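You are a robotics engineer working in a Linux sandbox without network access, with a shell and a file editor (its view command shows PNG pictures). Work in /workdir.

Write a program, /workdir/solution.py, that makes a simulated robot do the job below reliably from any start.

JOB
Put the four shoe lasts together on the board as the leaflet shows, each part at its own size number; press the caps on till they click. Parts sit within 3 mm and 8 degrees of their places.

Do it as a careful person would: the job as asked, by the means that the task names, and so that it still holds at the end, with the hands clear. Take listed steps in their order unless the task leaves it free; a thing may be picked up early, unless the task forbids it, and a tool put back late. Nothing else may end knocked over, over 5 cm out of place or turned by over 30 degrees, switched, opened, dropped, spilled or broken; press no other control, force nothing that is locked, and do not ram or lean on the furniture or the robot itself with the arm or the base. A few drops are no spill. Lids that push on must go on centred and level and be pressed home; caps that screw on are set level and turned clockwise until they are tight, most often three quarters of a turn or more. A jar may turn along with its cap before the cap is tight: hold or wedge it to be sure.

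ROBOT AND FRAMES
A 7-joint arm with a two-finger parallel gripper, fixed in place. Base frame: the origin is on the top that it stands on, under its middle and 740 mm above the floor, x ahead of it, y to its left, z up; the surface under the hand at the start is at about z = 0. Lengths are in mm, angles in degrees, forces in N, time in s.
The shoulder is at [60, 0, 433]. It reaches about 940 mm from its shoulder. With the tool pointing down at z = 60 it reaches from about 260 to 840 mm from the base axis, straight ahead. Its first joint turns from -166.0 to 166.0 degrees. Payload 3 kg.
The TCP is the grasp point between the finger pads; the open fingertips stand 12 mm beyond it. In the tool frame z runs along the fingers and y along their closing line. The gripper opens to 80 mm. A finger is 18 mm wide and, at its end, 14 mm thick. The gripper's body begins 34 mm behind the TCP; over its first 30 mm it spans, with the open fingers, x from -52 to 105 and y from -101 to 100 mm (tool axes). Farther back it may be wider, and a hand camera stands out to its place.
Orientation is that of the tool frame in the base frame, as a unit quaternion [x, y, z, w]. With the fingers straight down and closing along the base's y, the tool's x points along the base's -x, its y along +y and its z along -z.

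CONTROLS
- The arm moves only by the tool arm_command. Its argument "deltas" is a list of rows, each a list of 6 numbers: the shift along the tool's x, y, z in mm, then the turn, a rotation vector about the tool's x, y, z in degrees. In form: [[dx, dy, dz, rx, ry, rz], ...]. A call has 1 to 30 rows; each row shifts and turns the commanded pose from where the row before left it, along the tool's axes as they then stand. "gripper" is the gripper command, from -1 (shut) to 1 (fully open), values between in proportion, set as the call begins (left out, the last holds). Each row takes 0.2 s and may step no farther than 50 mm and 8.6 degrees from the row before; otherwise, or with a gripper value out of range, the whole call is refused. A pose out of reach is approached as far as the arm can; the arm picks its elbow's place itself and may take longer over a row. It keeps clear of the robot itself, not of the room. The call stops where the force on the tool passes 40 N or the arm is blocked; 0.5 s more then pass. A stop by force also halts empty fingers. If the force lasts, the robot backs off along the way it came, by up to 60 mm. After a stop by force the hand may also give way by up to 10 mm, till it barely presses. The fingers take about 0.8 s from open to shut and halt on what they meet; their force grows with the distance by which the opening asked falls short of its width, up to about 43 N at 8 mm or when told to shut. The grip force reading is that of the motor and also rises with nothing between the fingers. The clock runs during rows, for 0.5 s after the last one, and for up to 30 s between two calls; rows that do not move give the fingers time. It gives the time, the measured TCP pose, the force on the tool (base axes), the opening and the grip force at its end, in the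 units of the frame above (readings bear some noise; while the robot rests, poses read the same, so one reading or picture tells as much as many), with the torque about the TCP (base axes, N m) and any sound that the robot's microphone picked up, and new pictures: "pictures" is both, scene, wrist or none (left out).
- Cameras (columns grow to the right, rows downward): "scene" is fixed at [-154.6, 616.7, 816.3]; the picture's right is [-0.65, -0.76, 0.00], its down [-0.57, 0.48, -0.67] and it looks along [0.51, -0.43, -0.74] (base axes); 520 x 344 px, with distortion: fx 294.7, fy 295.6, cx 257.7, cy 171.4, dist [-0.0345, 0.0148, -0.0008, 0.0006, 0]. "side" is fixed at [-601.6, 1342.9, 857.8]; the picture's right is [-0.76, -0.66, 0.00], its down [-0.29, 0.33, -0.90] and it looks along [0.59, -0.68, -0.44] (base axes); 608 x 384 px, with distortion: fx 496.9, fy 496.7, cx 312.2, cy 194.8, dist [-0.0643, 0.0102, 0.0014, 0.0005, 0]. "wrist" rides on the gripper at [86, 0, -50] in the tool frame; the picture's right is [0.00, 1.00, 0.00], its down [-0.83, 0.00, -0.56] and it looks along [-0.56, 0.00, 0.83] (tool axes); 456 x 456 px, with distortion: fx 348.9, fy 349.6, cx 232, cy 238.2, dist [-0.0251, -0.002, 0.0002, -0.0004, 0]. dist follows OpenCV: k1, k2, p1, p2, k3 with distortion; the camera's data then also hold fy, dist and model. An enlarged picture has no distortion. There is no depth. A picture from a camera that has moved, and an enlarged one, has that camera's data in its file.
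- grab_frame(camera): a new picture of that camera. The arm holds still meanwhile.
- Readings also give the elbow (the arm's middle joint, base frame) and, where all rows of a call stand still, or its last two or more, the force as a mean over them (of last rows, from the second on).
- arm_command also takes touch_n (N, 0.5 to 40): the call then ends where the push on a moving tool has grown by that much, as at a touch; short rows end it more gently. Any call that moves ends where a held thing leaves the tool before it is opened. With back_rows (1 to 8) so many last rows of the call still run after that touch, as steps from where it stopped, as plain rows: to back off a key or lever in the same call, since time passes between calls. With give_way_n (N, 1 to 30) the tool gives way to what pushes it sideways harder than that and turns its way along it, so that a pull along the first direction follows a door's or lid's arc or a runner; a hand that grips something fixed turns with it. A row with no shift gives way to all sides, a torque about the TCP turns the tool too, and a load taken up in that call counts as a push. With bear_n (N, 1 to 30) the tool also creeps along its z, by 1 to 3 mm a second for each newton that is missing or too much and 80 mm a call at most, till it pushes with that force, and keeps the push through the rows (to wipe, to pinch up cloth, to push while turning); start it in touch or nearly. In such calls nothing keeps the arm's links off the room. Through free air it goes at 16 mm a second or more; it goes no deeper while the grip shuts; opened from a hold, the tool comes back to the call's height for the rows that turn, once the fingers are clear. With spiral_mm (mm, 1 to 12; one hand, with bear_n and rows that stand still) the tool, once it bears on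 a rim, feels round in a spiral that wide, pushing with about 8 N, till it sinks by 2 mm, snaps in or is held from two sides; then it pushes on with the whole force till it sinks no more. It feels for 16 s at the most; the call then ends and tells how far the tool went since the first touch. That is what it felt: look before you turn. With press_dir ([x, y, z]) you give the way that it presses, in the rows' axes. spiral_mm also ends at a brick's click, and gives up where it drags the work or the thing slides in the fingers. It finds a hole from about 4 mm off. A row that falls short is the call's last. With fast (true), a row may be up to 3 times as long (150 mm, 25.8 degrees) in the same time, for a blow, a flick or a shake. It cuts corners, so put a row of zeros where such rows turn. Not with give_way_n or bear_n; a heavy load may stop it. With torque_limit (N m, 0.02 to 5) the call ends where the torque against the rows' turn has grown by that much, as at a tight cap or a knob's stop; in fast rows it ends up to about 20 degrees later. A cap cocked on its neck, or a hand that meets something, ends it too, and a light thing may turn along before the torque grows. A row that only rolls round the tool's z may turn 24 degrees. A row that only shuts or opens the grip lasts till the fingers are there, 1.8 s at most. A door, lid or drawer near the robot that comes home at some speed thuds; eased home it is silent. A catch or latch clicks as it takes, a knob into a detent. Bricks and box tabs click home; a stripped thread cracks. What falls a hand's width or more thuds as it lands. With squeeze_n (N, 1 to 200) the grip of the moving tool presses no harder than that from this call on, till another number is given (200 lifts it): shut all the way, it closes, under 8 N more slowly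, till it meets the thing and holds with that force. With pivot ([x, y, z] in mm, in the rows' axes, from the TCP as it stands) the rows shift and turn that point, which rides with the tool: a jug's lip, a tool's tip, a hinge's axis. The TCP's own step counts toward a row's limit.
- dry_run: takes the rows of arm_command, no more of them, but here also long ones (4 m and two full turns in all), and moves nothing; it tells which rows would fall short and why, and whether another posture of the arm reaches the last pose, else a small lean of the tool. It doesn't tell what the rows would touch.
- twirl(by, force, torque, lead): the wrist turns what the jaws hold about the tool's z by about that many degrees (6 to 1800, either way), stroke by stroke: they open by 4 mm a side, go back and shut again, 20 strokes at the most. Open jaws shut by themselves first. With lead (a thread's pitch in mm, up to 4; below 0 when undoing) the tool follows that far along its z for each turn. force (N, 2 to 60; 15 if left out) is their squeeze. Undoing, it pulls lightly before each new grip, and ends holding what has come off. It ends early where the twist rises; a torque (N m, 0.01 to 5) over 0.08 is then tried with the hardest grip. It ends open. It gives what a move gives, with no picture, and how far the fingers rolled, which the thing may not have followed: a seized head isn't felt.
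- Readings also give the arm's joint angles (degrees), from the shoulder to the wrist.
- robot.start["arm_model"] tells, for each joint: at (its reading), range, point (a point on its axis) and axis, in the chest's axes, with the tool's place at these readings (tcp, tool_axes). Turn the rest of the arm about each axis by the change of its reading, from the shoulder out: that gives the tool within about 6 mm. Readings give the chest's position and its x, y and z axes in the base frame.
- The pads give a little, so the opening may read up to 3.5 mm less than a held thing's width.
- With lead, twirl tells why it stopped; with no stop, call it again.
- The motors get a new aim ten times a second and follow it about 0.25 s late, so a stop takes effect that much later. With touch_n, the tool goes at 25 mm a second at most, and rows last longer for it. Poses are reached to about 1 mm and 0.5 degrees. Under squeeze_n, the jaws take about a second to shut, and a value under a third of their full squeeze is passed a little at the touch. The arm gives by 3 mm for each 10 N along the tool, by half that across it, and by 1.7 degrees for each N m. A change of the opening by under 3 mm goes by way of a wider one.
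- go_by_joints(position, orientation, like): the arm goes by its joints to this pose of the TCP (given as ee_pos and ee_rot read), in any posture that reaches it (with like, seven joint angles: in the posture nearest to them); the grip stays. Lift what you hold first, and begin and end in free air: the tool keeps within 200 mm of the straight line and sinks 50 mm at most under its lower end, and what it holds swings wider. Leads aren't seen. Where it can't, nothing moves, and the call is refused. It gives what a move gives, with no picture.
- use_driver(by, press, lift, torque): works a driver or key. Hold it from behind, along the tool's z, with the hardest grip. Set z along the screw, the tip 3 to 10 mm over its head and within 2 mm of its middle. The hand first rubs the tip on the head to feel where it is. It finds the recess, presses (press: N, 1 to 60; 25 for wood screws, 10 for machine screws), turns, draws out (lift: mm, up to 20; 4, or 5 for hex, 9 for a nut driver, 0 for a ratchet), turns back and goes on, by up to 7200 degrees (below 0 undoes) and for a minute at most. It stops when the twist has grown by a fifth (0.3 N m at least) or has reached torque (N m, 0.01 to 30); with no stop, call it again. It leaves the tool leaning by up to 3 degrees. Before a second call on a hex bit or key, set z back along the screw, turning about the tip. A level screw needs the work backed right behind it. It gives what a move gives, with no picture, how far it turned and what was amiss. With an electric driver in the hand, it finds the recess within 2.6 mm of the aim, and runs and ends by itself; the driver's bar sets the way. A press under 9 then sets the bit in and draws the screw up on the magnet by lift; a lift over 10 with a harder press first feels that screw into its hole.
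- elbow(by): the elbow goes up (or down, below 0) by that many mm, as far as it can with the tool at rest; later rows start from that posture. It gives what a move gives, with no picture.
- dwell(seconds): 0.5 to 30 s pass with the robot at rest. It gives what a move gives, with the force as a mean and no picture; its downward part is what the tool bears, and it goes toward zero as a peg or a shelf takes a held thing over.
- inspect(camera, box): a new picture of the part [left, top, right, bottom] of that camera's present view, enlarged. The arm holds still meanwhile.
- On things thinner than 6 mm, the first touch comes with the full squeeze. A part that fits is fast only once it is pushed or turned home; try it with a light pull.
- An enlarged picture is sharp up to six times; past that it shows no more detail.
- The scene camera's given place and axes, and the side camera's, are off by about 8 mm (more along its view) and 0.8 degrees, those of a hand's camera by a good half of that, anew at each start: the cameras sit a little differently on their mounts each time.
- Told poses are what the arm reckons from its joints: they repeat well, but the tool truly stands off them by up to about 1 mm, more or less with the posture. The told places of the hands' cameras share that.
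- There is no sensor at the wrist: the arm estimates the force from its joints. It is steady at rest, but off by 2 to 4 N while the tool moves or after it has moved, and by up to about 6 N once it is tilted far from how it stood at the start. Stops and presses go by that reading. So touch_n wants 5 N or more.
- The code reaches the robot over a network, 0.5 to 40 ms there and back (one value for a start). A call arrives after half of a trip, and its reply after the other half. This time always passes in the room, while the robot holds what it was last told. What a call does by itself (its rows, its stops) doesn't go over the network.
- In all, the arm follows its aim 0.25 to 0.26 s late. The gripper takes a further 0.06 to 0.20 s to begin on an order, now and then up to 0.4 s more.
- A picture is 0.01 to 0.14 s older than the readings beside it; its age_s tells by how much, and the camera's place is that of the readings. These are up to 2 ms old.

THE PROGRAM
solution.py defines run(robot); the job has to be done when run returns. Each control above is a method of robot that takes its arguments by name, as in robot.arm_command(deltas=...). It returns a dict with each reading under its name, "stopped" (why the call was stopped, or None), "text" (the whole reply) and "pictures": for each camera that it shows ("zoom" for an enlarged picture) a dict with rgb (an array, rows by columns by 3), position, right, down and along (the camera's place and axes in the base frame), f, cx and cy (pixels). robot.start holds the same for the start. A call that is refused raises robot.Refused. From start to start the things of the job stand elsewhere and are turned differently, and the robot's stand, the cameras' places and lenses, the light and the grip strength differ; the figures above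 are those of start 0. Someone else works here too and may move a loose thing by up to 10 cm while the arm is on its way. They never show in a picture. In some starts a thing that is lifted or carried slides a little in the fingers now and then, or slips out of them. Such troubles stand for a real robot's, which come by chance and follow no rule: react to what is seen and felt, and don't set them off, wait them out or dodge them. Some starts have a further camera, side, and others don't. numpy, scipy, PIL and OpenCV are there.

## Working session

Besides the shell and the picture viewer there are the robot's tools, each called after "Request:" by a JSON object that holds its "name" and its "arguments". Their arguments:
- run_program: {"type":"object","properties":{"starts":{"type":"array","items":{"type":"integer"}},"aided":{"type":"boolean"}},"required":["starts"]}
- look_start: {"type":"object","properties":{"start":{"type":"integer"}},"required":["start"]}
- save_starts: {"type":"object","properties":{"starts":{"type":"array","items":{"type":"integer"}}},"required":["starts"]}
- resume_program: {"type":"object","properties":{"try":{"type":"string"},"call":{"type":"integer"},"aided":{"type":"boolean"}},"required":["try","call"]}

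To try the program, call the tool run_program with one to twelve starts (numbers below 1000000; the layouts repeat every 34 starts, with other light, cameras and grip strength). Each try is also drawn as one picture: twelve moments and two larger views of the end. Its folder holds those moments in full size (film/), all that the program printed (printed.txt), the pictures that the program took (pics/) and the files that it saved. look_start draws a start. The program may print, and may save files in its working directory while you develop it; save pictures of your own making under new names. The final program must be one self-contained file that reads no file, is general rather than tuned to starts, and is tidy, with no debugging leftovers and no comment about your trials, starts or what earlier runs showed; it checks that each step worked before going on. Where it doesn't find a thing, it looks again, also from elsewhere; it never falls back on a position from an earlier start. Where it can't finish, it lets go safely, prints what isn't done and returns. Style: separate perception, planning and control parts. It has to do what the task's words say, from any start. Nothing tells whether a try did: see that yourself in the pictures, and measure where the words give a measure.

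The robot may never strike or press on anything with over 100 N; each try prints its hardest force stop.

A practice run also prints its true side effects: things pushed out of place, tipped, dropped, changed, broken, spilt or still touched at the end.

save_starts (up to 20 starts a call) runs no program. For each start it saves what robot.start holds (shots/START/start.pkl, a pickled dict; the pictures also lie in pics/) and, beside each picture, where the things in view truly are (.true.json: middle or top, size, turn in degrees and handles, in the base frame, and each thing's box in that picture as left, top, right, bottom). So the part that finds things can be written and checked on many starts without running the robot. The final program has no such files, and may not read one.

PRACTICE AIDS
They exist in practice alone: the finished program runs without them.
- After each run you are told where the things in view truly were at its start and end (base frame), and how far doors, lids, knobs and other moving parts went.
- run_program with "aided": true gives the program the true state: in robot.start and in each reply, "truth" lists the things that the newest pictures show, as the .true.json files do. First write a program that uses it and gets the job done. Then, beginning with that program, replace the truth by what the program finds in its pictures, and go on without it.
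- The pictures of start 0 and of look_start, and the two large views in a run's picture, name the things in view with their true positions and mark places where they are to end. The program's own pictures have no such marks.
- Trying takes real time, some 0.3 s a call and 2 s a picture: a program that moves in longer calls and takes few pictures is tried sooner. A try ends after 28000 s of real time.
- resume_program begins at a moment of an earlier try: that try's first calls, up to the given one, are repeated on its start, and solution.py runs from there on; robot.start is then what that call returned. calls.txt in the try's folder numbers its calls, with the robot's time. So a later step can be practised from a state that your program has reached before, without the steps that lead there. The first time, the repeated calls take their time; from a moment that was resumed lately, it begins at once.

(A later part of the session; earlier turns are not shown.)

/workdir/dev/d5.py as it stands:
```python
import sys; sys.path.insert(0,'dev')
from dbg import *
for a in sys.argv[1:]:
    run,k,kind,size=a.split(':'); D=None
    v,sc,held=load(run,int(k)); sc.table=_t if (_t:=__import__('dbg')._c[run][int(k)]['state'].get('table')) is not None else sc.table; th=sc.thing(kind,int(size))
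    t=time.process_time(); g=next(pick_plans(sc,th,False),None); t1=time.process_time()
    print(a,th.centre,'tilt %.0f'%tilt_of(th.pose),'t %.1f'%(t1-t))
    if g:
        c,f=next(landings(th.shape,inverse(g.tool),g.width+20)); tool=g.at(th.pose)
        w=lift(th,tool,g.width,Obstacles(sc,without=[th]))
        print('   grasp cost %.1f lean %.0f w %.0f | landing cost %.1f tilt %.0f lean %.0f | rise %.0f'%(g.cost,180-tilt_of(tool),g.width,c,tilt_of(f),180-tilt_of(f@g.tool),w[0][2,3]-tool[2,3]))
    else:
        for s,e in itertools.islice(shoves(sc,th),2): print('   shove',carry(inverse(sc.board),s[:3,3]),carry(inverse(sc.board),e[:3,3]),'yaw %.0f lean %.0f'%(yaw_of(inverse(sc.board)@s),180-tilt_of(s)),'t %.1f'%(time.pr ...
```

```bash
cd /workdir && wc -l dev/m*.py dev/x2.py dev/d5.py && cat dev/build.sh && cat dev/m0_head.py
```

```text
   314 dev/m0_head.py
   677 dev/m1_perc.py
   518 dev/m2_plan.py
   528 dev/m3_ctrl.py
    34 dev/m4_dev.py
    12 dev/mont.py
    27 dev/x2.py
    13 dev/d5.py
  2123 total
cd /workdir; cat dev/m0_head.py dev/m1_perc.py dev/m2_plan.py dev/m3_ctrl.py dev/m4_dev.py > dev/sol.py
if [ "$1" = final ]; then cat dev/m0_head.py dev/m1_perc.py dev/m2_plan.py dev/m3_ctrl.py | grep -v '#DEV$' > solution.py; else cp dev/sol.py solution.py; fi
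python -c "import sys; sys.path.insert(0,'dev'); import sol"
"""Put four shoe lasts together on their board: heels on the pegs, foreparts down the dovetails, caps on the pins.

The file has four parts: geometry, perception, planning and control.
Lengths are in mm, angles in degrees, and poses are 4 x 4 matrices in the base frame unless named otherwise.
"""
import heapq
import itertools
from contextlib import suppress
from dataclasses import dataclass, field
from functools import lru_cache

import cv2
import numpy as np
from scipy import ndimage
from scipy.interpolate import PchipInterpolator
from scipy.optimize import least_squares, linear_sum_assignment
from scipy.spatial import ConvexHull, KDTree
from scipy.spatial.transform import Rotation

# ======================================================================================================================
# Geometry
#
# The frame of a last lies in its sole, in the middle of the joint, with x toward the toe. The board's frame is that of
# a last in the middle of the board. The frame of a cap lies in the middle of its open end.
# ======================================================================================================================

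HEEL, FOREPART, CAP, SEAT = "heel", "forepart", "cap", "seat"
SIZES = (21, 23, 25, 27)
LANE_Y = {21: -138.0, 23: -46.0, 25: 46.0, 27: 138.0}
BOARD_TOP = 14.0
BOARD_BOX = np.array([[-87.0, -189.0, -BOARD_TOP], [147.0, 189.0, 0.0]])
PEG_BOX = np.array([[-8.0, -4.0, 0.0], [8.0, 4.0, 20.0]])
LABEL_BOX = np.array([[115.0, -25.0, 0.0], [142.0, 25.0, 0.0]])
BOLT_BOX, BOLTS = np.array([[-6.0, -6.0, 0.0], [6.0, 6.0, 4.0]]), [(x, y) for x in (-75, 135) for y in (-177, 177)]
TENON_BOX = np.array([[-9.0, -7.0, 4.0], [0.0, 7.0, 42.0]])
SLOT_BOX = np.array([[-9.5, -8.0, -1.0], [0.5, 8.0, 65.0]])
CAP_RADIUS, CAP_HEIGHT, SEAT_RADIUS, PIN_HEIGHT = 10.0, 11.0, 7.0, 5.0
PIN_BOX = np.array([[-SEAT_RADIUS, -SEAT_RADIUS, -3.0], [SEAT_RADIUS, SEAT_RADIUS, PIN_HEIGHT]])
LEAFLET_WIDTH, LEAFLET_HEIGHT, LEAFLET_LEAN, LEAFLET_DEPTH = 420.0, 265.0, 150.0, 193.0
SHOULDER = np.array([60.0, 0.0, 433.0])
UPPER_ARM, FOREARM, ELBOW_OFFSET, WRIST_OFFSET, HAND_LENGTH = 316.0, 384.0, 82.5, 88.0, 207.0
JOINT_RANGE = np.array([[-164, 164], [-99, 99], [-164, 164], [6, 174], [-164, 164], [-33, 179], [-209, 119]], float)
STAND_BOX = np.array([[-200.0, -135.0, 70.0], [140.0, 215.0, 100.0]])
POST_BOX = np.array([[-190.0, 145.0, 100.0], [-140.0, 195.0, 800.0]])
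TRUNK_BOX = np.array([[0.0, -60.0, 100.0], [120.0, 60.0, 480.0]])

# The profile of the smallest last from heel (0) to toe (1). Each section is the upper half of a superellipse.
JOINT = 0.4
PROFILE = np.array([
    # along, width, middle, top, sole, exponent
    [0.00, 0.100, 0.00, 31.3, 0.00, 2.60],
    [0.01, 0.243, 0.00, 40.7, 0.00, 2.60],
    [0.03, 0.421, 0.00, 48.1, 0.00, 2.60],
    [0.06, 0.559, 0.00, 52.8, 0.00, 2.60],
    [0.10, 0.654, 0.00, 54.6, 0.00, 2.60],
    [0.15, 0.722, 0.00, 54.9, 0.00, 2.60],
    [0.20, 0.752, 0.00, 54.6, 0.00, 2.60],
    [0.25, 0.766, 0.00, 54.3, 0.00, 2.62],
    [0.30, 0.774, 0.00, 53.6, 0.00, 2.66],
    [0.35, 0.782, 0.00, 52.5, 0.00, 2.75],
    [0.40, 0.797, 0.00, 51.0, 0.00, 2.87],
    [0.45, 0.829, 0.00, 47.5, 0.00, 3.00],
    [0.50, 0.871, 0.00, 41.6, 0.00, 3.12],
    [0.55, 0.914, -0.07, 36.4, 0.00, 3.20],
    [0.60, 0.949, -0.30, 32.1, 0.00, 3.20],
    [0.65, 0.979, -0.66, 28.1, 0.00, 3.20],
    [0.70, 0.991, -1.10, 25.1, 0.00, 3.20],
    [0.75, 0.978, -1.75, 22.7, 0.00, 3.20],
    [0.80, 0.939, -2.50, 20.9, 0.00, 3.20],
    [0.85, 0.877, -3.38, 19.5, 0.20, 3.20],
    [0.90, 0.762, -4.30, 18.1, 1.56, 3.20],
    [0.94, 0.616, -5.28, 16.5, 3.62, 3.20],
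    [0.97, 0.454, -6.10, 14.7, 5.19, 3.20],
    [0.99, 0.266, -6.60, 11.5, 6.38, 3.20],
    [1.00, 0.100, -6.80, 9.0, 8.00, 3.20]])


def pose(position=(0.0, 0.0, 0.0), rotation=None):
    matrix = np.eye(4)
    matrix[:3, 3] = position
    if rotation is not None:
        matrix[:3, :3] = rotation
    return matrix


def shift(x=0.0, y=0.0, z=0.0):
    return pose((x, y, z))


def turn(x=0.0, y=0.0, z=0.0):
    """The pose that turns by this rotation vector."""
    return pose(rotation=Rotation.from_rotvec([x, y, z], degrees=True).as_matrix())


def inverse(frame):
    return pose(-frame[:3, :3].T @ frame[:3, 3], frame[:3, :3].T)


def carry(frame, points):
    """Points given in a frame, as seen from outside it."""
    return np.asarray(points, float) @ frame[:3, :3].T + frame[:3, 3]


def difference(first, second):
    """Shift and rotation vector that lead from the first pose to the second, in the first one's axes."""
    step = inverse(first) @ second
    return np.r_[step[:3, 3], Rotation.from_matrix(step[:3, :3]).as_rotvec(degrees=True)]


def stepped(frame, step):
    return frame @ shift(*step[:3]) @ turn(*step[3:])


def heading(vector):
    return np.degrees(np.arctan2(vector[1], vector[0]))


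def tilt_of(frame):
    return np.degrees(np.arccos(np.clip(frame[2, 2], -1, 1)))


def levelling(down):
    """The shortest turn that brings this direction straight down."""
    axis = np.cross(down, [0, 0, -1.0])
    return turn(*unit(axis + [1e-9, 0, 0]) * np.degrees(np.arctan2(np.linalg.norm(axis), -down[2])))


def wrapped(angle):
    return (angle + 180.0) % 360.0 - 180.0


def unit(vectors):
    return vectors / (np.linalg.norm(vectors, axis=-1, keepdims=True) + 1e-12)


def circle(count):
    angle = np.linspace(0, 2 * np.pi, count, endpoint=False)
    return np.c_[np.cos(angle), np.sin(angle), 0 * angle]


def corners(box):
    return np.array(list(itertools.product(*np.transpose(box))))


def box_points(box, spacing):
    counts = np.ceil(np.ptp(box, axis=0) / spacing).astype(int) + 1
    return np.array(list(itertools.product(*(np.linspace(*ends, n) for ends, n in zip(box.T, counts)))))


def box_distance(points, box):
    """Signed distance of points from a box that is given by its lowest and highest corner."""
    outside = np.maximum(box[0] - points, points - box[1])
    return np.linalg.norm(np.maximum(outside, 0.0), axis=-1) + np.minimum(outside.max(axis=-1), 0.0)


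def last_length(size):
    return size * 20.0 / 3.0


def last_width(size):
    return 50.1 + 1.5 * (size - 21)


def joint_height(size):
    return 51.0 + 1.45 * (size - 21)


def peg_x(size):
    return -0.24 * last_length(size)


def seat_on_heel(size):
    """The disc on which the cap sits."""
    return shift(peg_x(size), 0, 55.4 + 1.5 * (size - 21))


def last_profile(size, along):
    """x, half width, middle line, top, sole and the section's exponent at these shares of a last's length."""
    width, middle, top, sole, exponent = PchipInterpolator(PROFILE[:, 0], PROFILE[:, 1:])(along).T
    rise = joint_height(size) / joint_height(21)
    return (along - JOINT) * last_length(size), width * last_width(size) / 2, middle, top * rise, sole * rise, exponent


class Shape:
    """A body lofted through convex rings, with boxes where fittings hide its surface."""

    def __init__(self, rings, fittings=()):
        self.rings, self.fittings = rings, fittings
        self.points = np.vstack([rings[::2, ::3].reshape(-1, 3), rings[-1, ::3]] + [corners(box) for box in fittings])
        self.box = np.array([self.points.min(axis=0), self.points.max(axis=0)])
        self.centre = (rings.min(axis=(0, 1)) + rings.max(axis=(0, 1))) / 2
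        ends = np.broadcast_to(rings[[0, -1]].mean(axis=1, keepdims=True), (2,) + rings.shape[1:])
        lids = [ends + share * (rings[[0, -1]] - ends) for share in (0.2, 0.5, 0.8)]
        self.skin = np.vstack([np.concatenate([rings] + lids).reshape(-1, 3)] + [corners(box) for box in fittings])
        hull = ConvexHull(np.concatenate([rings[:-1:2], rings[-1:]])[:, ::2].reshape(-1, 3))
        wedges = hull.points[hull.simplices] - self.centre
        self.hull, self.planes = hull.points[hull.vertices], hull.equations
        self.mass = self.centre + np.average(wedges.sum(axis=1) / 4, axis=0, weights=np.abs(np.linalg.det(wedges)))
        grid = np.concatenate([ends[:1], rings, ends[1:]])
        beside = np.roll(grid, -1, axis=1)
        faces = unit(np.cross(beside[:-1] - grid[1:], beside[1:] - grid[:-1]))
        self.edges = np.concatenate([(grid + beside)[1:-1], (grid[:-1] + grid[1:])[1:-1]]).reshape(-1, 3) / 2
        self.one_side = np.concatenate([faces[:-1], faces[1:-1]]).reshape(-1, 3)
        self.other_side = np.concatenate([faces[1:], np.roll(faces, 1, axis=1)[1:-1]]).reshape(-1, 3)

    def contour(self, eye):
        """Points where the surface turns away from the eye, and its normals there."""
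        rays = self.edges - eye
        one, other = (rays * self.one_side).sum(1), (rays * self.other_side).sum(1)
        found = one * other < 0
        share = (one[found] / (one - other)[found])[:, None]
        return self.edges[found], unit((1 - share) * self.one_side[found] + share * self.other_side[found])


@lru_cache(maxsize=None)
def shape_of(kind, size):
    if kind in (CAP, SEAT):
        radius, levels = (CAP_RADIUS, np.linspace(0, CAP_HEIGHT, 7)) if kind == CAP else (SEAT_RADIUS, (-1.0, 0.0))
        return Shape(np.array([radius * circle(48) + [0, 0, z] for z in levels]))
    if kind == HEEL:
        along = np.r_[0, 0.005, 0.01, 0.02, 0.03, 0.045, np.linspace(0.06, JOINT, 18)]
        fittings = (carry(seat_on_heel(size), PIN_BOX),)
    else:
        along = np.r_[np.linspace(JOINT, 0.94, 28), 0.955, 0.97, 0.98, 0.99, 0.995, 1]
        fittings = (TENON_BOX,)
    x, half, middle, top, sole, exponent = (column[:, None] for column in last_profile(size, along))
    angle = np.linspace(0, np.pi, 41)
    radius = (np.abs(np.cos(angle)) ** exponent + np.abs(np.sin(angle)) ** exponent) ** (-1 / exponent)
    across = np.hstack([radius * np.cos(angle), np.linspace(-1, 1, 18)[1:-1] + 0 * x])
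    up = np.hstack([radius * np.sin(angle), np.zeros(16) + 0 * x])
    return Shape(np.stack([x + 0 * up, middle + half * across, sole + (top - sole) * up], axis=-1), fittings)


@dataclass(eq=False)
class Thing:
    """A part or a cap. Its pose is None while it is missing; one that is upset may have toppled."""
    kind: str
    size: int
    pose: np.ndarray = None
    last_seen: np.ndarray = None
    upset: bool = False
    placed: bool = False
    failures: float = 0.0
    tried: list = field(default_factory=list)

    @property
    def shape(self):
        return shape_of(self.kind, self.size)

    @property
    def centre(self):
        return carry(self.pose, self.shape.centre)

    @property
    def upright(self):
        return tilt_of(self.pose) < 7

    def lose(self, upset, near=None):
        self.last_seen = self.centre if near is None else near
        self.pose, self.upset, self.placed = None, upset, False

    def __str__(self):
        return f"{self.kind} {self.size}"


def finger_boxes(opening):
    """The two fingers in the tool frame: for each the tip and the shank."""
    half = opening / 2
    left = [np.array([[-9.0, half, -8.0], [9.0, half + 14, 12.0]]),
            np.array([[-10.5, half, -34.0], [10.5, half + 25, -8.0]])]
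    return left + [np.sort(box * [1, -1, 1], axis=0) for box in left]


def arm_frames(joints):
    """Poses of the forearm's end, of the link that bears the hand, and of the tool."""
    q1, q2, q3, q4, q5, q6, q7 = joints
    elbow = shift(*SHOULDER) @ turn(z=q1) @ turn(y=q2) @ turn(z=q3) @ shift(ELBOW_OFFSET, 0, UPPER_ARM) @ turn(y=q4)
    forearm = elbow @ shift(-ELBOW_OFFSET, 0, FOREARM) @ turn(z=q5)
    wrist = forearm @ turn(y=q6) @ shift(-WRIST_OFFSET, 0, HAND_LENGTH)
    return forearm, wrist, wrist @ turn(z=q7)


def tool_of(joints):
    return arm_frames(joints)[-1]


def angle_about(axis, first, second):
    return np.arctan2((np.cross(first, second) * axis).sum(axis=-1), (first * second).sum(axis=-1))


def postures(tool):
    """Joint angles that give this pose: two rows for each angle of the last joint, with NaN where there are none."""
    q7 = np.tile(np.radians(np.arange(*JOINT_RANGE[6], 1.5)), 2)[:, None]
    branch = np.repeat([1, -1], len(q7) // 2)[:, None]
    along, inward = tool[:3, 2], np.cos(q7) * tool[:3, 0] - np.sin(q7) * tool[:3, 1]
    reach = tool[:3, 3] - HAND_LENGTH * along + WRIST_OFFSET * inward - SHOULDER
    upper, lower = np.hypot(UPPER_ARM, ELBOW_OFFSET), np.hypot(FOREARM, ELBOW_OFFSET)
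    with np.errstate(invalid="ignore"):
        q4 = np.arccos(((reach ** 2).sum(axis=1, keepdims=True) - upper ** 2 - lower ** 2) / (2 * upper * lower))
        q4 += np.arctan2(ELBOW_OFFSET, UPPER_ARM) + np.arctan2(ELBOW_OFFSET, FOREARM)
        ahead = UPPER_ARM * np.cos(q4) + ELBOW_OFFSET * np.sin(q4) + FOREARM
        aside = ELBOW_OFFSET * (np.cos(q4) - 1) - UPPER_ARM * np.sin(q4)
        down, out = reach @ along[:, None], -(reach * inward).sum(axis=1, keepdims=True)
        q6 = np.arctan2(out, down) - branch * np.arccos(ahead / np.hypot(out, down))
    forearm = np.cos(q6) * along - np.sin(q6) * inward
    normal = (reach - ahead * forearm) / aside
    hinge, upper_arm = np.cross(forearm, normal), np.cos(q4) * forearm - np.sin(q4) * normal
    forward = np.sign(np.cross(upper_arm, hinge)[:, 2])
    q1 = np.arctan2(forward * upper_arm[:, 1], forward * upper_arm[:, 0])
    q2 = forward * np.arccos(np.clip(upper_arm[:, 2], -1, 1))
    q3 = angle_about(upper_arm, np.c_[-np.sin(q1), np.cos(q1), 0 * q1], hinge)
    q5 = angle_about(forearm, hinge, np.cross(along, inward))
    middle = JOINT_RANGE.mean(axis=1)
    return middle + wrapped(np.degrees(np.c_[q1, q2, q3, q4, q5, q6, q7]) - middle)
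```

```bash
cd /workdir && cat dev/m3_ctrl.py | head -520
```

```text
# ======================================================================================================================
# Control
# ======================================================================================================================

IN_HAND = np.array([3.0, 0.5, 3.0, 0.7, 6.0, 0.7])
SURVEY_HEIGHT, CARRY_HEIGHT = 460.0, 105.0
EMPTY = 8.0
OUT_OF_REACH = "out of reach"


class Trouble(Exception):
    """A step did not work."""


def grip_command(opening):
    return 2 * min(opening, OPEN) / OPEN - 1


class Arm:
    """Moves, grips and looks. Keeps track of the commanded pose, since the robot takes steps relative to it."""

    def __init__(self, robot):
        self.robot = robot
        self.mount_error, self.gains = np.zeros(6), np.ones(3)
        self._read(robot.start)
        self.aim = self.pose

    def _read(self, reply):
        self.reply = reply
        self.pose = pose(reply["ee_pos"], Rotation.from_quat(reply["ee_rot"]).as_matrix())
        self.opening, self.joints = reply["width"], np.array(reply["joint angles"])
        self.heard = " ".join(row for row in reply["text"].splitlines() if row.startswith("heard"))

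    def _rows(self, way):
        return [difference(one, other).tolist() for one, other in itertools.pairwise([self.aim] + way)]

    def reaches(self, way):
        stride = int(np.ceil(len(way) / 29))
        try:
            text = self.robot.dry_run(deltas=self._rows(way[::-stride][::-1]))["text"]
        except self.robot.Refused:
            return False
        if "every row is in reach" not in text: log(" DRY", self.joints, len(way), way[-1][:3, 3], text[-230:])  #DEV
        return "every row is in reach" in text

    def take_posture(self, goal):
        """Go by the joints, in legs so short that the robot has no cause for a detour. Returns if it got there."""
        for joints in cut_up(self.joints, goal, 40):
            tool = tool_of(joints)
            q0, t0 = self.joints, self.reply["time"]  #DEV
            try:
                self._read(self.robot.go_by_joints(position=tool[:3, 3].tolist(), like=joints.tolist(),
                                                   orientation=Rotation.from_matrix(tool[:3, :3]).as_quat().tolist()))
            except self.robot.Refused:
                log(" REFUSED", self.joints, joints, tool[:3, 3])  #DEV
                return False
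            dev_swing(self, q0, t0, joints)  #DEV
            self.aim = self.pose if self.reply["stopped"] else tool
            if self.reply["stopped"]:
                raise Trouble(f"the arm stopped: {self.reply['stopped']}")
        return True

    def follow(self, way, **options):
        """Go through the poses and settle. Returns why the arm stopped on the way, or None."""
        steps = []
        for one, other in itertools.pairwise([self.aim] + way):
            step = difference(one, other)
            steps += line(one, other, int(max(np.linalg.norm(step[:3]) / 49, np.linalg.norm(step[3:]) / 8.5)) + 1)
        steps.append(steps[-1])
        for first in range(0, len(steps), 30):
            part = steps[first:first + 30]
            self._read(self.robot.arm_command(deltas=self._rows(part), **options))
            self.aim = part[-1]
            if self.reply["stopped"] or OUT_OF_REACH in self.reply["text"]:
                self.aim = self.pose
                log(" STOP", self.joints.round(), self.reply["ee_pos"], self.reply["contact_force"], self.opening, (self.reply["stopped"] or self.reply["text"][-200:])[:70])  #DEV
                return self.reply["stopped"] or OUT_OF_REACH
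        return None

    def move(self, way, **options):
        stop = self.follow(way, **options)
        if stop:
            raise Trouble(f"the arm stopped: {stop}")

    def withdraw(self, way):
        """Go as far along a way as the arm reaches."""
        stop = self.follow(way)
        if stop not in (None, OUT_OF_REACH):
            raise Trouble(f"the arm stopped: {stop}")

    def grip(self, opening):
        self._read(self.robot.arm_command(deltas=[[0.0] * 6] * 2, gripper=grip_command(opening)))

    def look(self):
        view = View(self.robot.grab_frame(camera="wrist")["pictures"]["wrist"], self.opening)
        view.calibrate(self.mount_error)
        view.balance(self.gains)
        self.aim = self.pose = view.tool
        keep(self, view)  #DEV
        return view


class Job:
    def __init__(self, robot):
        self.arm = Arm(robot)
        self.scene = None
        self.current, self.held, self.in_hand = None, None, None

    # ---- Getting about -----------------------------------------------------------------------------------------------

    def surroundings(self):
        """The obstacles, the opening and the load for a move through free air."""
        load = (self.in_hand, self.held.shape.box) if self.held else None
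        return Obstacles(self.scene, without=[self.held], margin=10.0), self.arm.opening, load

    def relax(self):
        """Undo the swing of elbow and wrist that the arm gathers in long moves and in tight places."""
        arm = self.arm
        for _ in range(2):
            if abs(arm.joints[2]) < 35 and abs(arm.joints[4]) < 50:
                return
            log(" relax", arm.joints, arm.pose[:3, 3])  #DEV
            goal = next(relaxed_postures(arm.joints, *self.surroundings()), None)
            if goal is None or not arm.take_posture(goal):
                roomy = around_shoulder(bearing_of(arm.pose), 360, max(arm.pose[2, 3], 200))
                way = next(free_swings(arm.joints, pose(roomy[:3, 3], arm.pose[:3, :3]), *self.surroundings()), None)
                log(" relax by way of", way and way[-1][:3, 3])  #DEV
                arm.withdraw(way or [arm.pose])

    def go_to(self, way):
        """Go to the first pose of a way if the arm can follow the rest from there. Returns whether it did."""
        self.relax()
        arm, obstacles = self.arm, Obstacles(self.scene, without=[self.held], margin=0.0)
        for swing in free_swings(arm.joints, way[0], *self.surroundings()):
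            if not wrist_clears(arm.joints, swing + way[1:], obstacles): log(" WRIST no", way[-1][:3, 3], np.array([obstacles.wrist_room(q) for q in postures_along(arm.joints, swing + way[1:])]).round().astype(int))  #DEV
            if wrist_clears(arm.joints, swing + way[1:], obstacles) and arm.reaches(swing + way[1:]):
                expected = list(postures_along(arm.joints, swing))[-1]  #DEV
                arm.move(swing)
                log("  [predict", round(np.abs(expected - arm.joints).max()), expected.round(), arm.joints.round(), wrist_clears(arm.joints, way[1:], obstacles))  #DEV
                return wrist_clears(arm.joints, way[1:], obstacles)
        return False

    def looks_at(self, point, distance, sides, leeway=40):
        """Pictures of a point from those of these sides that the camera can get to; side 0 is the robot's."""
        if self.arm.opening < OPEN - 5:
            self.arm.grip(OPEN)
        for side in sides:
            yaws = heading(point - SHOULDER) + side + np.array(sorted(range(-leeway, leeway + 1, 20), key=abs))
            tools = itertools.islice(viewpoints(point, distance, yaws, Obstacles(self.scene, margin=25.0)), 6)
            if any(self.go_to([tool]) for tool in tools):
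                yield self.arm.look()

    # ---- Finding things ----------------------------------------------------------------------------------------------

    def survey(self):
        """Sweep the table from high up, find the board and the leaflet, and calibrate the camera on the board."""
        arm = self.arm
        arm.withdraw([shift(z=SURVEY_HEIGHT - arm.pose[2, 3]) @ arm.pose])
        side = 1 if arm.joints[0] < 0 else -1
        views = []
        for pitch, bearings in ((-20, np.linspace(-102, 102, 7)), (-5, np.linspace(85, -85, 6))):
            for bearing in side * bearings:
                tool = around_shoulder(bearing, 385, SURVEY_HEIGHT) @ pointing_down(0, pitch)
                arm.withdraw(next(swings(arm.pose, tool, (twist_of(arm.pose, -arm.joints[6]), 0))))
                views.append(arm.look())
            arm.gains = grey_gains(views)
            for view in views:
                view.balance(arm.gains)
            board = rough_board(views)
            if board is not None:
                break
        else:
            raise Trouble("the board was not found")
        board, arm.mount_error, _ = fit_board_and_mount(views, board, arm.mount_error)
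        leaflet = find_leaflet(views, board)
        self.scene = Scene(board, leaflet, find_wall(views, leaflet))
        self.scene.find_parts(views, 0.55)
        middle = carry(board, [10.0, 0.0, 0.0])
        front = heading(-board[:3, 0]) - heading(middle - SHOULDER)
        views += self.looks_at(middle, 310, front + np.array([0, 90, 180]), leeway=20)
        board, arm.mount_error, agreeing = fit_board_and_mount(views, board, arm.mount_error)
        log("mount", arm.mount_error, agreeing, len(views), board[:2, 3], heading(board[:, 0]))  #DEV
        if agreeing < 600:
            raise Trouble("the outlines on the board were not recognised")
        leaflet = find_leaflet(views, board)
        self.scene = Scene(board, leaflet, find_wall(views, leaflet))
        self.scene.find_parts(views, 0.55)
        self.scene.find_caps(views)
        self.scene.note_table()
        log("missing", [str(t) for t in self.scene.missing()])  #DEV

    def search(self, thing):
        """Look for a missing thing, and examine from three sides whatever might be it."""
        places, thing.last_seen, examined = search_places(thing.last_seen), None, []
        thing.failures += 0.25
        for point, side in places:
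            for view in self.looks_at(point, 380, [side], leeway=160):
                self.scene.update(view)
                leads = sorted(self.scene.leads(view, thing), key=lambda lead: np.linalg.norm(lead - point))
                log("search", thing, point, thing.pose is not None, np.array(leads).ravel())  #DEV
                for lead in leads:
                    if thing.pose is None and sum(np.linalg.norm(lead - other) < 40 for other in examined) < 2:
                        sides = 30 * len(examined) + np.array([0, 110, -100, 180, 55, -50])
                        self.scene.identify([view, *itertools.islice(self.looks_at(lead, 290, sides), 3)], lead)
                        examined.append(lead)
            if thing.pose is not None:
                thing.placed = is_at_place(self.scene, thing)
                return
        thing.failures += ATTEMPTS / 2
        raise Trouble("it was not found")

    def confirm(self, thing, views=()):
        """Check that the thing is at its place, from further sides if these pictures leave a doubt."""
        scene, heel = self.scene, self.scene.thing(HEEL, thing.size)
        for view in itertools.chain(views, self.looks_at(thing.centre, 240, (0, 90, -90))):
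            if thing is not heel:
                scene.follow(view, heel)
            thing.placed = scene.follow(view, thing) and is_at_place(scene, thing)
            log(" confirm", thing, thing.placed, difference(goal_of(scene, thing), thing.pose), np.linalg.norm(thing.centre - carry(goal_of(scene, thing), thing.shape.centre)))  #DEV
            if thing.placed:
                return
        thing.lose(upset=True)
        raise Trouble("it does not sit at its place")

    # ---- Taking and letting go ---------------------------------------------------------------------------------------

    def reach_for(self, thing, fitting):
        """Go to the stand-off of the best grasp that the arm reaches. Returns that grasp, or None."""
        for grasp in itertools.islice(pick_plans(self.scene, thing, fitting), 8):
            if self.go_to(approach(grasp.at(thing.pose))[::2]):
                return grasp
        return None

    def check_before_taking(self, thing, grasp):
        """See from the stand-off that the thing still lies as it did, and that the way to it is free."""
        scene, planned, view = self.scene, thing.pose, self.arm.look()
        scene.update(view)
        if thing.pose is not None and thing.kind == CAP and not thing.upright:
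            thing.pose = scene.right_way_round([view], thing, thing.pose)
        if thing.pose is None or np.abs(difference(planned, thing.pose)).max() > 12:
            raise Trouble("it is no longer where it was")
        match = scene.match([view], thing, thing.pose)
        log(" hover", difference(planned, thing.pose), match.support, match.in_sight, self.arm.joints)  #DEV
        if match.in_sight > 0.3 and match.support < (0.5 if thing.kind == CAP else 0.62):
            thing.lose(upset=True)
            raise Trouble("it does not lie as it seemed to")
        if approach_cost(grasp.at(thing.pose), grasp.opening, Obstacles(scene, without=[thing]), slack=4.0) == np.inf:
            thing.tried.append(grasp.tool)
            raise Trouble("something is in the way")

    def take(self, thing, grasp):
        """From the stand-off, close the fingers on the thing and lift it."""
        arm, scene = self.arm, self.scene
        log("take", thing, thing.pose[:3, 3], "tilt", tilt_of(thing.pose), "cost", grasp.cost, "lean", 180 - tilt_of(grasp.at(thing.pose)), "t", arm.reply["time"])  #DEV
        self.check_before_taking(thing, grasp)
        tool = grasp.at(thing.pose)
        way_out = lift(thing, tool, grasp.width, Obstacles(scene, without=[thing]))
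        thing.tried.append(grasp.tool)
        arm.grip(grasp.opening)
        arm.move([backed_off(tool), tool @ shift(z=-70)])
        arm.move([tool], touch_n=12)
        match = scene.match([arm.look()], thing, thing.pose, reaches=(4, 2, 1.5))
        log(" at grasp", difference(thing.pose, match.pose), match.support, match.in_sight, difference(tool, arm.pose))  #DEV
        if match.in_sight > 0.3:
            if match.support < 0.3 or np.abs(difference(thing.pose, match.pose)).max() > 6:
                raise Trouble("it is not between the fingers")
            thing.pose = match.pose
        in_hand = inverse(grasp.tool)
        in_hand[[0, 2], 3] = (inverse(arm.pose) @ thing.pose)[[0, 2], 3]
        arm.grip(0.0)
        log(" width", arm.opening, grasp.width, arm.reply["gripper_force"])  #DEV
        if arm.opening < EMPTY or abs(arm.opening - grasp.width) > 12:
            raise Trouble("the fingers did not close on it")
        self.held, self.in_hand = thing, in_hand
        arm.withdraw(way_out)

    def shove(self, thing):
        """Push a thing out of a tight place with the shut fingers. Returns whether there was a way to."""
        arm = self.arm
        arm.grip(0.0)
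        for start, end in itertools.islice(shoves(self.scene, thing), 8):
            if self.go_to([backed_off(start)] + line(backed_off(start), start, 2) + line(start, end, 3)):
                log("shove", thing, start[:3, 3], end[:3, 3], "lean", 180 - tilt_of(start), "t", arm.reply["time"])  #DEV
                thing.tried.append(inverse(thing.pose) @ start)
                arm.move([start @ shift(z=-60)])
                arm.move([start], touch_n=12)
                arm.follow([end], touch_n=20)
                thing.lose(upset=True, near=thing.centre + arm.pose[:3, 3] - start[:3, 3])
                arm.withdraw([backed_off(arm.pose)])
                return True
        return False

    def measure_load(self, view):
        """Measure how the held thing sits in the fingers. Returns whether it was recognised."""
        thing, tool = self.held, view.tool
        slack = IN_HAND * (0.5 if thing.kind == CAP else 1)
        slides = itertools.product((0, 6, -6), (0, 6, 12, -6), (0, 12, -12, 24, -24))
        best = Match(tool @ self.in_hand)
        for x, z, pitch in sorted(slides, key=lambda slide: np.linalg.norm(np.multiply(slide, [1.2, 1, 0.5]))):
            start = tool @ shift(x, 0, z + FINGERTIP) @ turn(y=pitch) @ shift(z=-FINGERTIP) @ self.in_hand
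            match = self.scene.match([view], thing, start, slack=slack, axes=tool[:3, :3], reaches=(5, 2.5, 1.5, 1.5))
            if match.support > best.support + 0.1 and match.in_sight > (0.25 if x or z or pitch else 0.12):
                best = match
            if best.support > (0.55 if thing.kind == CAP else 0.8):
                break
        log(" in hand", difference(tool @ self.in_hand, best.pose), best.support, best.in_sight, self.arm.opening)  #DEV
        if best.support > 0.45:
            thing.pose, self.in_hand = best.pose, inverse(tool) @ best.pose
        return best.support > 0.45

    def check_load(self, goal):
        """Take a picture, and see in it that the held thing can still be brought to its goal. Returns the picture."""
        view, obstacles = self.arm.look(), Obstacles(self.scene, without=[self.held], margin=0.0)
        if not self.measure_load(view) or approach_cost(self.holding(goal), view.opening + 10, obstacles) == np.inf:
            raise Trouble("it has shifted in the fingers")
        return view

    def holding(self, frame):
        """The tool pose that brings the held thing to this pose."""
        return frame @ inverse(self.in_hand)

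    def load_error(self, frame):
        return difference(frame, self.arm.pose @ self.in_hand)

    def bring_over(self, goals, opening, ahead=0.0):
        """Carry the held thing to above the first of the goals that is in reach, and return that goal."""
        obstacles = Obstacles(self.scene, without=[self.held], margin=0.0)
        for goal in goals:
            end = self.holding(goal)
            high = self.holding(shift(z=max(45.0, CARRY_HEIGHT - goal[2, 3])) @ goal @ shift(x=ahead))
            if approach_cost(end, opening, obstacles, slack=1.0) < np.inf and self.go_to([high, end]):
                return goal
        raise Trouble("no place for it is in reach")

    def release(self, frame, play=12.0):
        """Open, and back out from the thing that now has this pose."""
        self.held.pose, self.held = frame, None
        self.arm.grip(self.arm.opening + play)
        self.arm.withdraw([backed_off(self.arm.pose)])

    def set_down(self):
        """Put the held thing on a free spot of the table, as nearly upright as the hand allows."""
        arm, thing = self.arm, self.held
        self.measure_load(arm.look())
        spots, best = free_spots(self.scene, thing), landings(thing.shape, self.in_hand, arm.opening + 20)
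        goals = (spot @ landing for _, landing in itertools.islice(best, 0, 60, 12) for spot in spots)
        goal = self.bring_over(goals, arm.opening + 20)
        log(" set down", thing, goal[:3, 3], heading(goal[:, 0]), "tilt", tilt_of(goal), "lean", 180 - tilt_of(self.holding(goal)))  #DEV
        arm.move([self.holding(shift(z=22) @ goal)])
        arm.follow([self.holding(shift(z=-2) @ goal)], touch_n=10)
        thing.pose = goal
        self.let_go()

    def let_go(self):
        """Open wide and back out from a thing that may tip over."""
        thing, self.held = self.held, None
        thing.lose(upset=True)
        self.arm.grip(self.arm.opening + 20)
        self.arm.follow([backed_off(self.arm.pose)])

    # ---- The three steps of the leaflet ------------------------------------------------------------------------------

    def fit_heel(self, heel):
        """Lower the heel over its peg."""
        arm, scene = self.arm, self.scene
        hover = shift(z=PEG_BOX[1, 2] + 8)
        goal = self.bring_over([goal_of(scene, heel)], arm.opening + 10)
        self.check_load(goal)
        for offset in ((0, 0), (0, 0), (1.2, 0), (-1.2, 0), (0, 1.2), (0, -1.2)):
            arm.move([self.holding(goal @ hover)])
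            view = self.check_load(goal)
            board = board_in_view(view, scene.board, view.clutter(scene.known()))
            log(" board", difference(scene.board, board), arm.joints)  #DEV
            goal = board @ shift(y=LANE_Y[heel.size])
            arm.move([self.holding(goal @ shift(*offset, -4) @ hover)])
            arm.follow([self.holding(goal @ shift(*offset, -0.7))], touch_n=12)
            self.check_load(goal)
            log(" seated", self.load_error(goal), arm.reply["contact_force"])  #DEV
            if self.load_error(goal)[2] < 6:
                return self.seat(goal)
            arm.move([shift(z=hover[2, 3] - self.load_error(goal)[2]) @ arm.pose])
        raise Trouble("it does not go on its peg")

    def fit_forepart(self, forepart):
        """Slide the forepart's tenon down the dovetail of its heel."""
        arm, scene = self.arm, self.scene
        heel, top = scene.thing(HEEL, forepart.size), joint_height(forepart.size)
        hover = shift(22, 0, top + 6)
        goal = self.bring_over([goal_of(scene, forepart)], arm.opening + 10, ahead=hover[0, 3])
        self.check_load(goal)
        for offset in ((0.4, 0), (1.2, 0), (0.6, 0.9), (0.6, -0.9), (-0.5, 0), (1.9, 0)):
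            arm.move([self.holding(goal @ hover)])
            view = self.check_load(goal)
            if not scene.follow(view, heel):
                heel.lose(upset=True)
                raise Trouble("its heel is not seen on the peg")
            goal, joint = goal_of(scene, forepart), heel.pose @ DOVETAIL_PLAY
            for height in (6, 3, 0.8):
                arm.move([self.holding(joint @ shift(*offset, top + height))])
                arm.look()
            arm.follow([self.holding(joint @ shift(*offset, top - 7.5))], touch_n=10)
            self.check_load(goal)
            log(" entry", self.load_error(joint @ shift(z=top)), arm.reply["contact_force"], "askew", difference(goal, joint))  #DEV
            if self.load_error(joint)[2] < top - 5.5:
                arm.follow([self.holding(joint @ shift(z=top - 25)), self.holding(goal @ shift(z=5))], touch_n=15)
                if self.load_error(goal)[2] < top - 20:
                    return self.seat(goal)
            arm.move([shift(z=top + 8 - self.load_error(goal)[2]) @ arm.pose])
        raise Trouble("it does not go into the dovetail")

    def seat(self, goal):
        """Lower the held part the rest of its way, let go, and check that it is at its place."""
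        part = self.held
        for touch in (12, 20):
            self.arm.follow([self.holding(goal @ shift(z=-0.5))], touch_n=touch)
            log(" down", self.load_error(goal), self.arm.reply["contact_force"])  #DEV
            if self.load_error(goal)[2] < 2:
                break
        self.release(goal)
        self.confirm(part, [self.arm.look()])

    def fit_cap(self, cap):
        """Press the cap on its pin till it clicks."""
        arm, scene = self.arm, self.scene
        hover = shift(z=PIN_HEIGHT + 22)
        goal = self.bring_over(goals_for(scene, cap, inverse(self.in_hand)), arm.opening + 10)
        for depth in (9, 12, 14):
            arm.move([self.holding(goal @ hover)])
            seat = scene.match([self.check_load(goal)], Thing(SEAT, cap.size), goal, reaches=(5, 3, 1.5, 1))
            log(" seat", difference(goal, seat.pose), seat.support, seat.in_sight)  #DEV
            goal = seat.pose if seat.support > 0.5 else goal
            arm.move([self.holding(goal @ shift(z=PIN_HEIGHT + 3))])
            arm.follow([self.holding(goal @ shift(z=-depth))], touch_n=32)
            log(" pressed", self.load_error(goal), arm.reply["contact_force"], arm.heard)  #DEV
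            if "snap" in arm.heard or "click" in arm.heard:
                arm.follow([self.holding(goal)])
                self.release(goal)
                return self.confirm(cap, [arm.look()])
        raise Trouble("it does not click")

    # ---- The whole job -----------------------------------------------------------------------------------------------

    def advance(self, due):
        """Assemble one of the things that are due or, if none is ready for that, make one ready."""
        scene = self.scene
        for self.current in scene.missing():
            if self.current.last_seen is not None:
                return self.search(self.current)
        wanted = [thing for thing in scene.strays() if thing.failures < ATTEMPTS / 2][:1] or due
        for self.current in wanted:
            grasp = self.current in due and self.current.pose is not None and self.reach_for(self.current, fitting=True)
            if grasp:
                self.take(self.current, grasp)
                return {HEEL: self.fit_heel, FOREPART: self.fit_forepart, CAP: self.fit_cap}[self.held.kind](self.held)
        thing = self.current = wanted[0]
        thing.failures += 1
        if thing.pose is None:
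            return self.search(thing)
        for loose in itertools.chain([thing], blockers(scene, thing)):
            grasp = self.reach_for(loose, fitting=False)
            if grasp:
                self.take(loose, grasp)
                return self.set_down()
        if not self.shove(thing):
            thing.failures += ATTEMPTS / 6
            thing.lose(upset=True)
            raise Trouble("the hand does not get at it")

    def recover(self):
        """Get to a state with empty fingers in free air, and see what lies below."""
        arm = self.arm
        for _ in range(3):
            with suppress(Trouble):
                if self.held and arm.opening > EMPTY:
                    arm.withdraw([shift(z=max(0.0, CARRY_HEIGHT - (arm.pose @ self.in_hand)[2, 3])) @ arm.pose])
                    self.set_down()
        if self.held and arm.opening > EMPTY:
            arm.follow([shift(z=-arm.pose[2, 3]) @ arm.pose], touch_n=10)
            self.held.pose = arm.pose @ self.in_hand
            self.let_go()
        elif self.held:
            self.held.lose(upset=True, near=arm.pose[:3, 3] * [1, 1, 0])
            self.held = None
        elif arm.reply["gripper_force"] > 5:
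            arm.grip(max(arm.opening, 30) + 10)
        arm.follow([arm.pose @ shift(z=min(0.0, arm.pose[2, 3] - 135))])
        self.scene.update(arm.look())

    def attempt(self, action, *arguments):
        try:
            action(*arguments)
        except Trouble as trouble:
            print(f"{self.current}: {trouble}")
            log(f"TROUBLE {self.current}: {trouble}")  #DEV
            self.current.failures += 1
            self.recover()

    def inspect(self):
        """Look at each last once more. Returns whether all that was assembled is still at its place."""
        placed = [thing for thing in self.scene.things if thing.placed]
        for size in SIZES:
            views = list(self.looks_at(carry(self.scene.lane(size), [0.0, 0.0, 30.0]), 260, [0], leeway=160))
            for self.current in (thing for thing in placed if thing.size == size):
                if self.current.kind == HEEL or self.scene.thing(HEEL, size).placed:
                    self.attempt(self.confirm, self.current, views)
        return all(thing.placed for thing in placed)

    def work(self):
        self.survey()
        for _ in range(3):
            while due := things_due(self.scene):
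                self.attempt(self.advance, due)
            if self.inspect():
                break


def run(robot):
    job = Job(robot)
```

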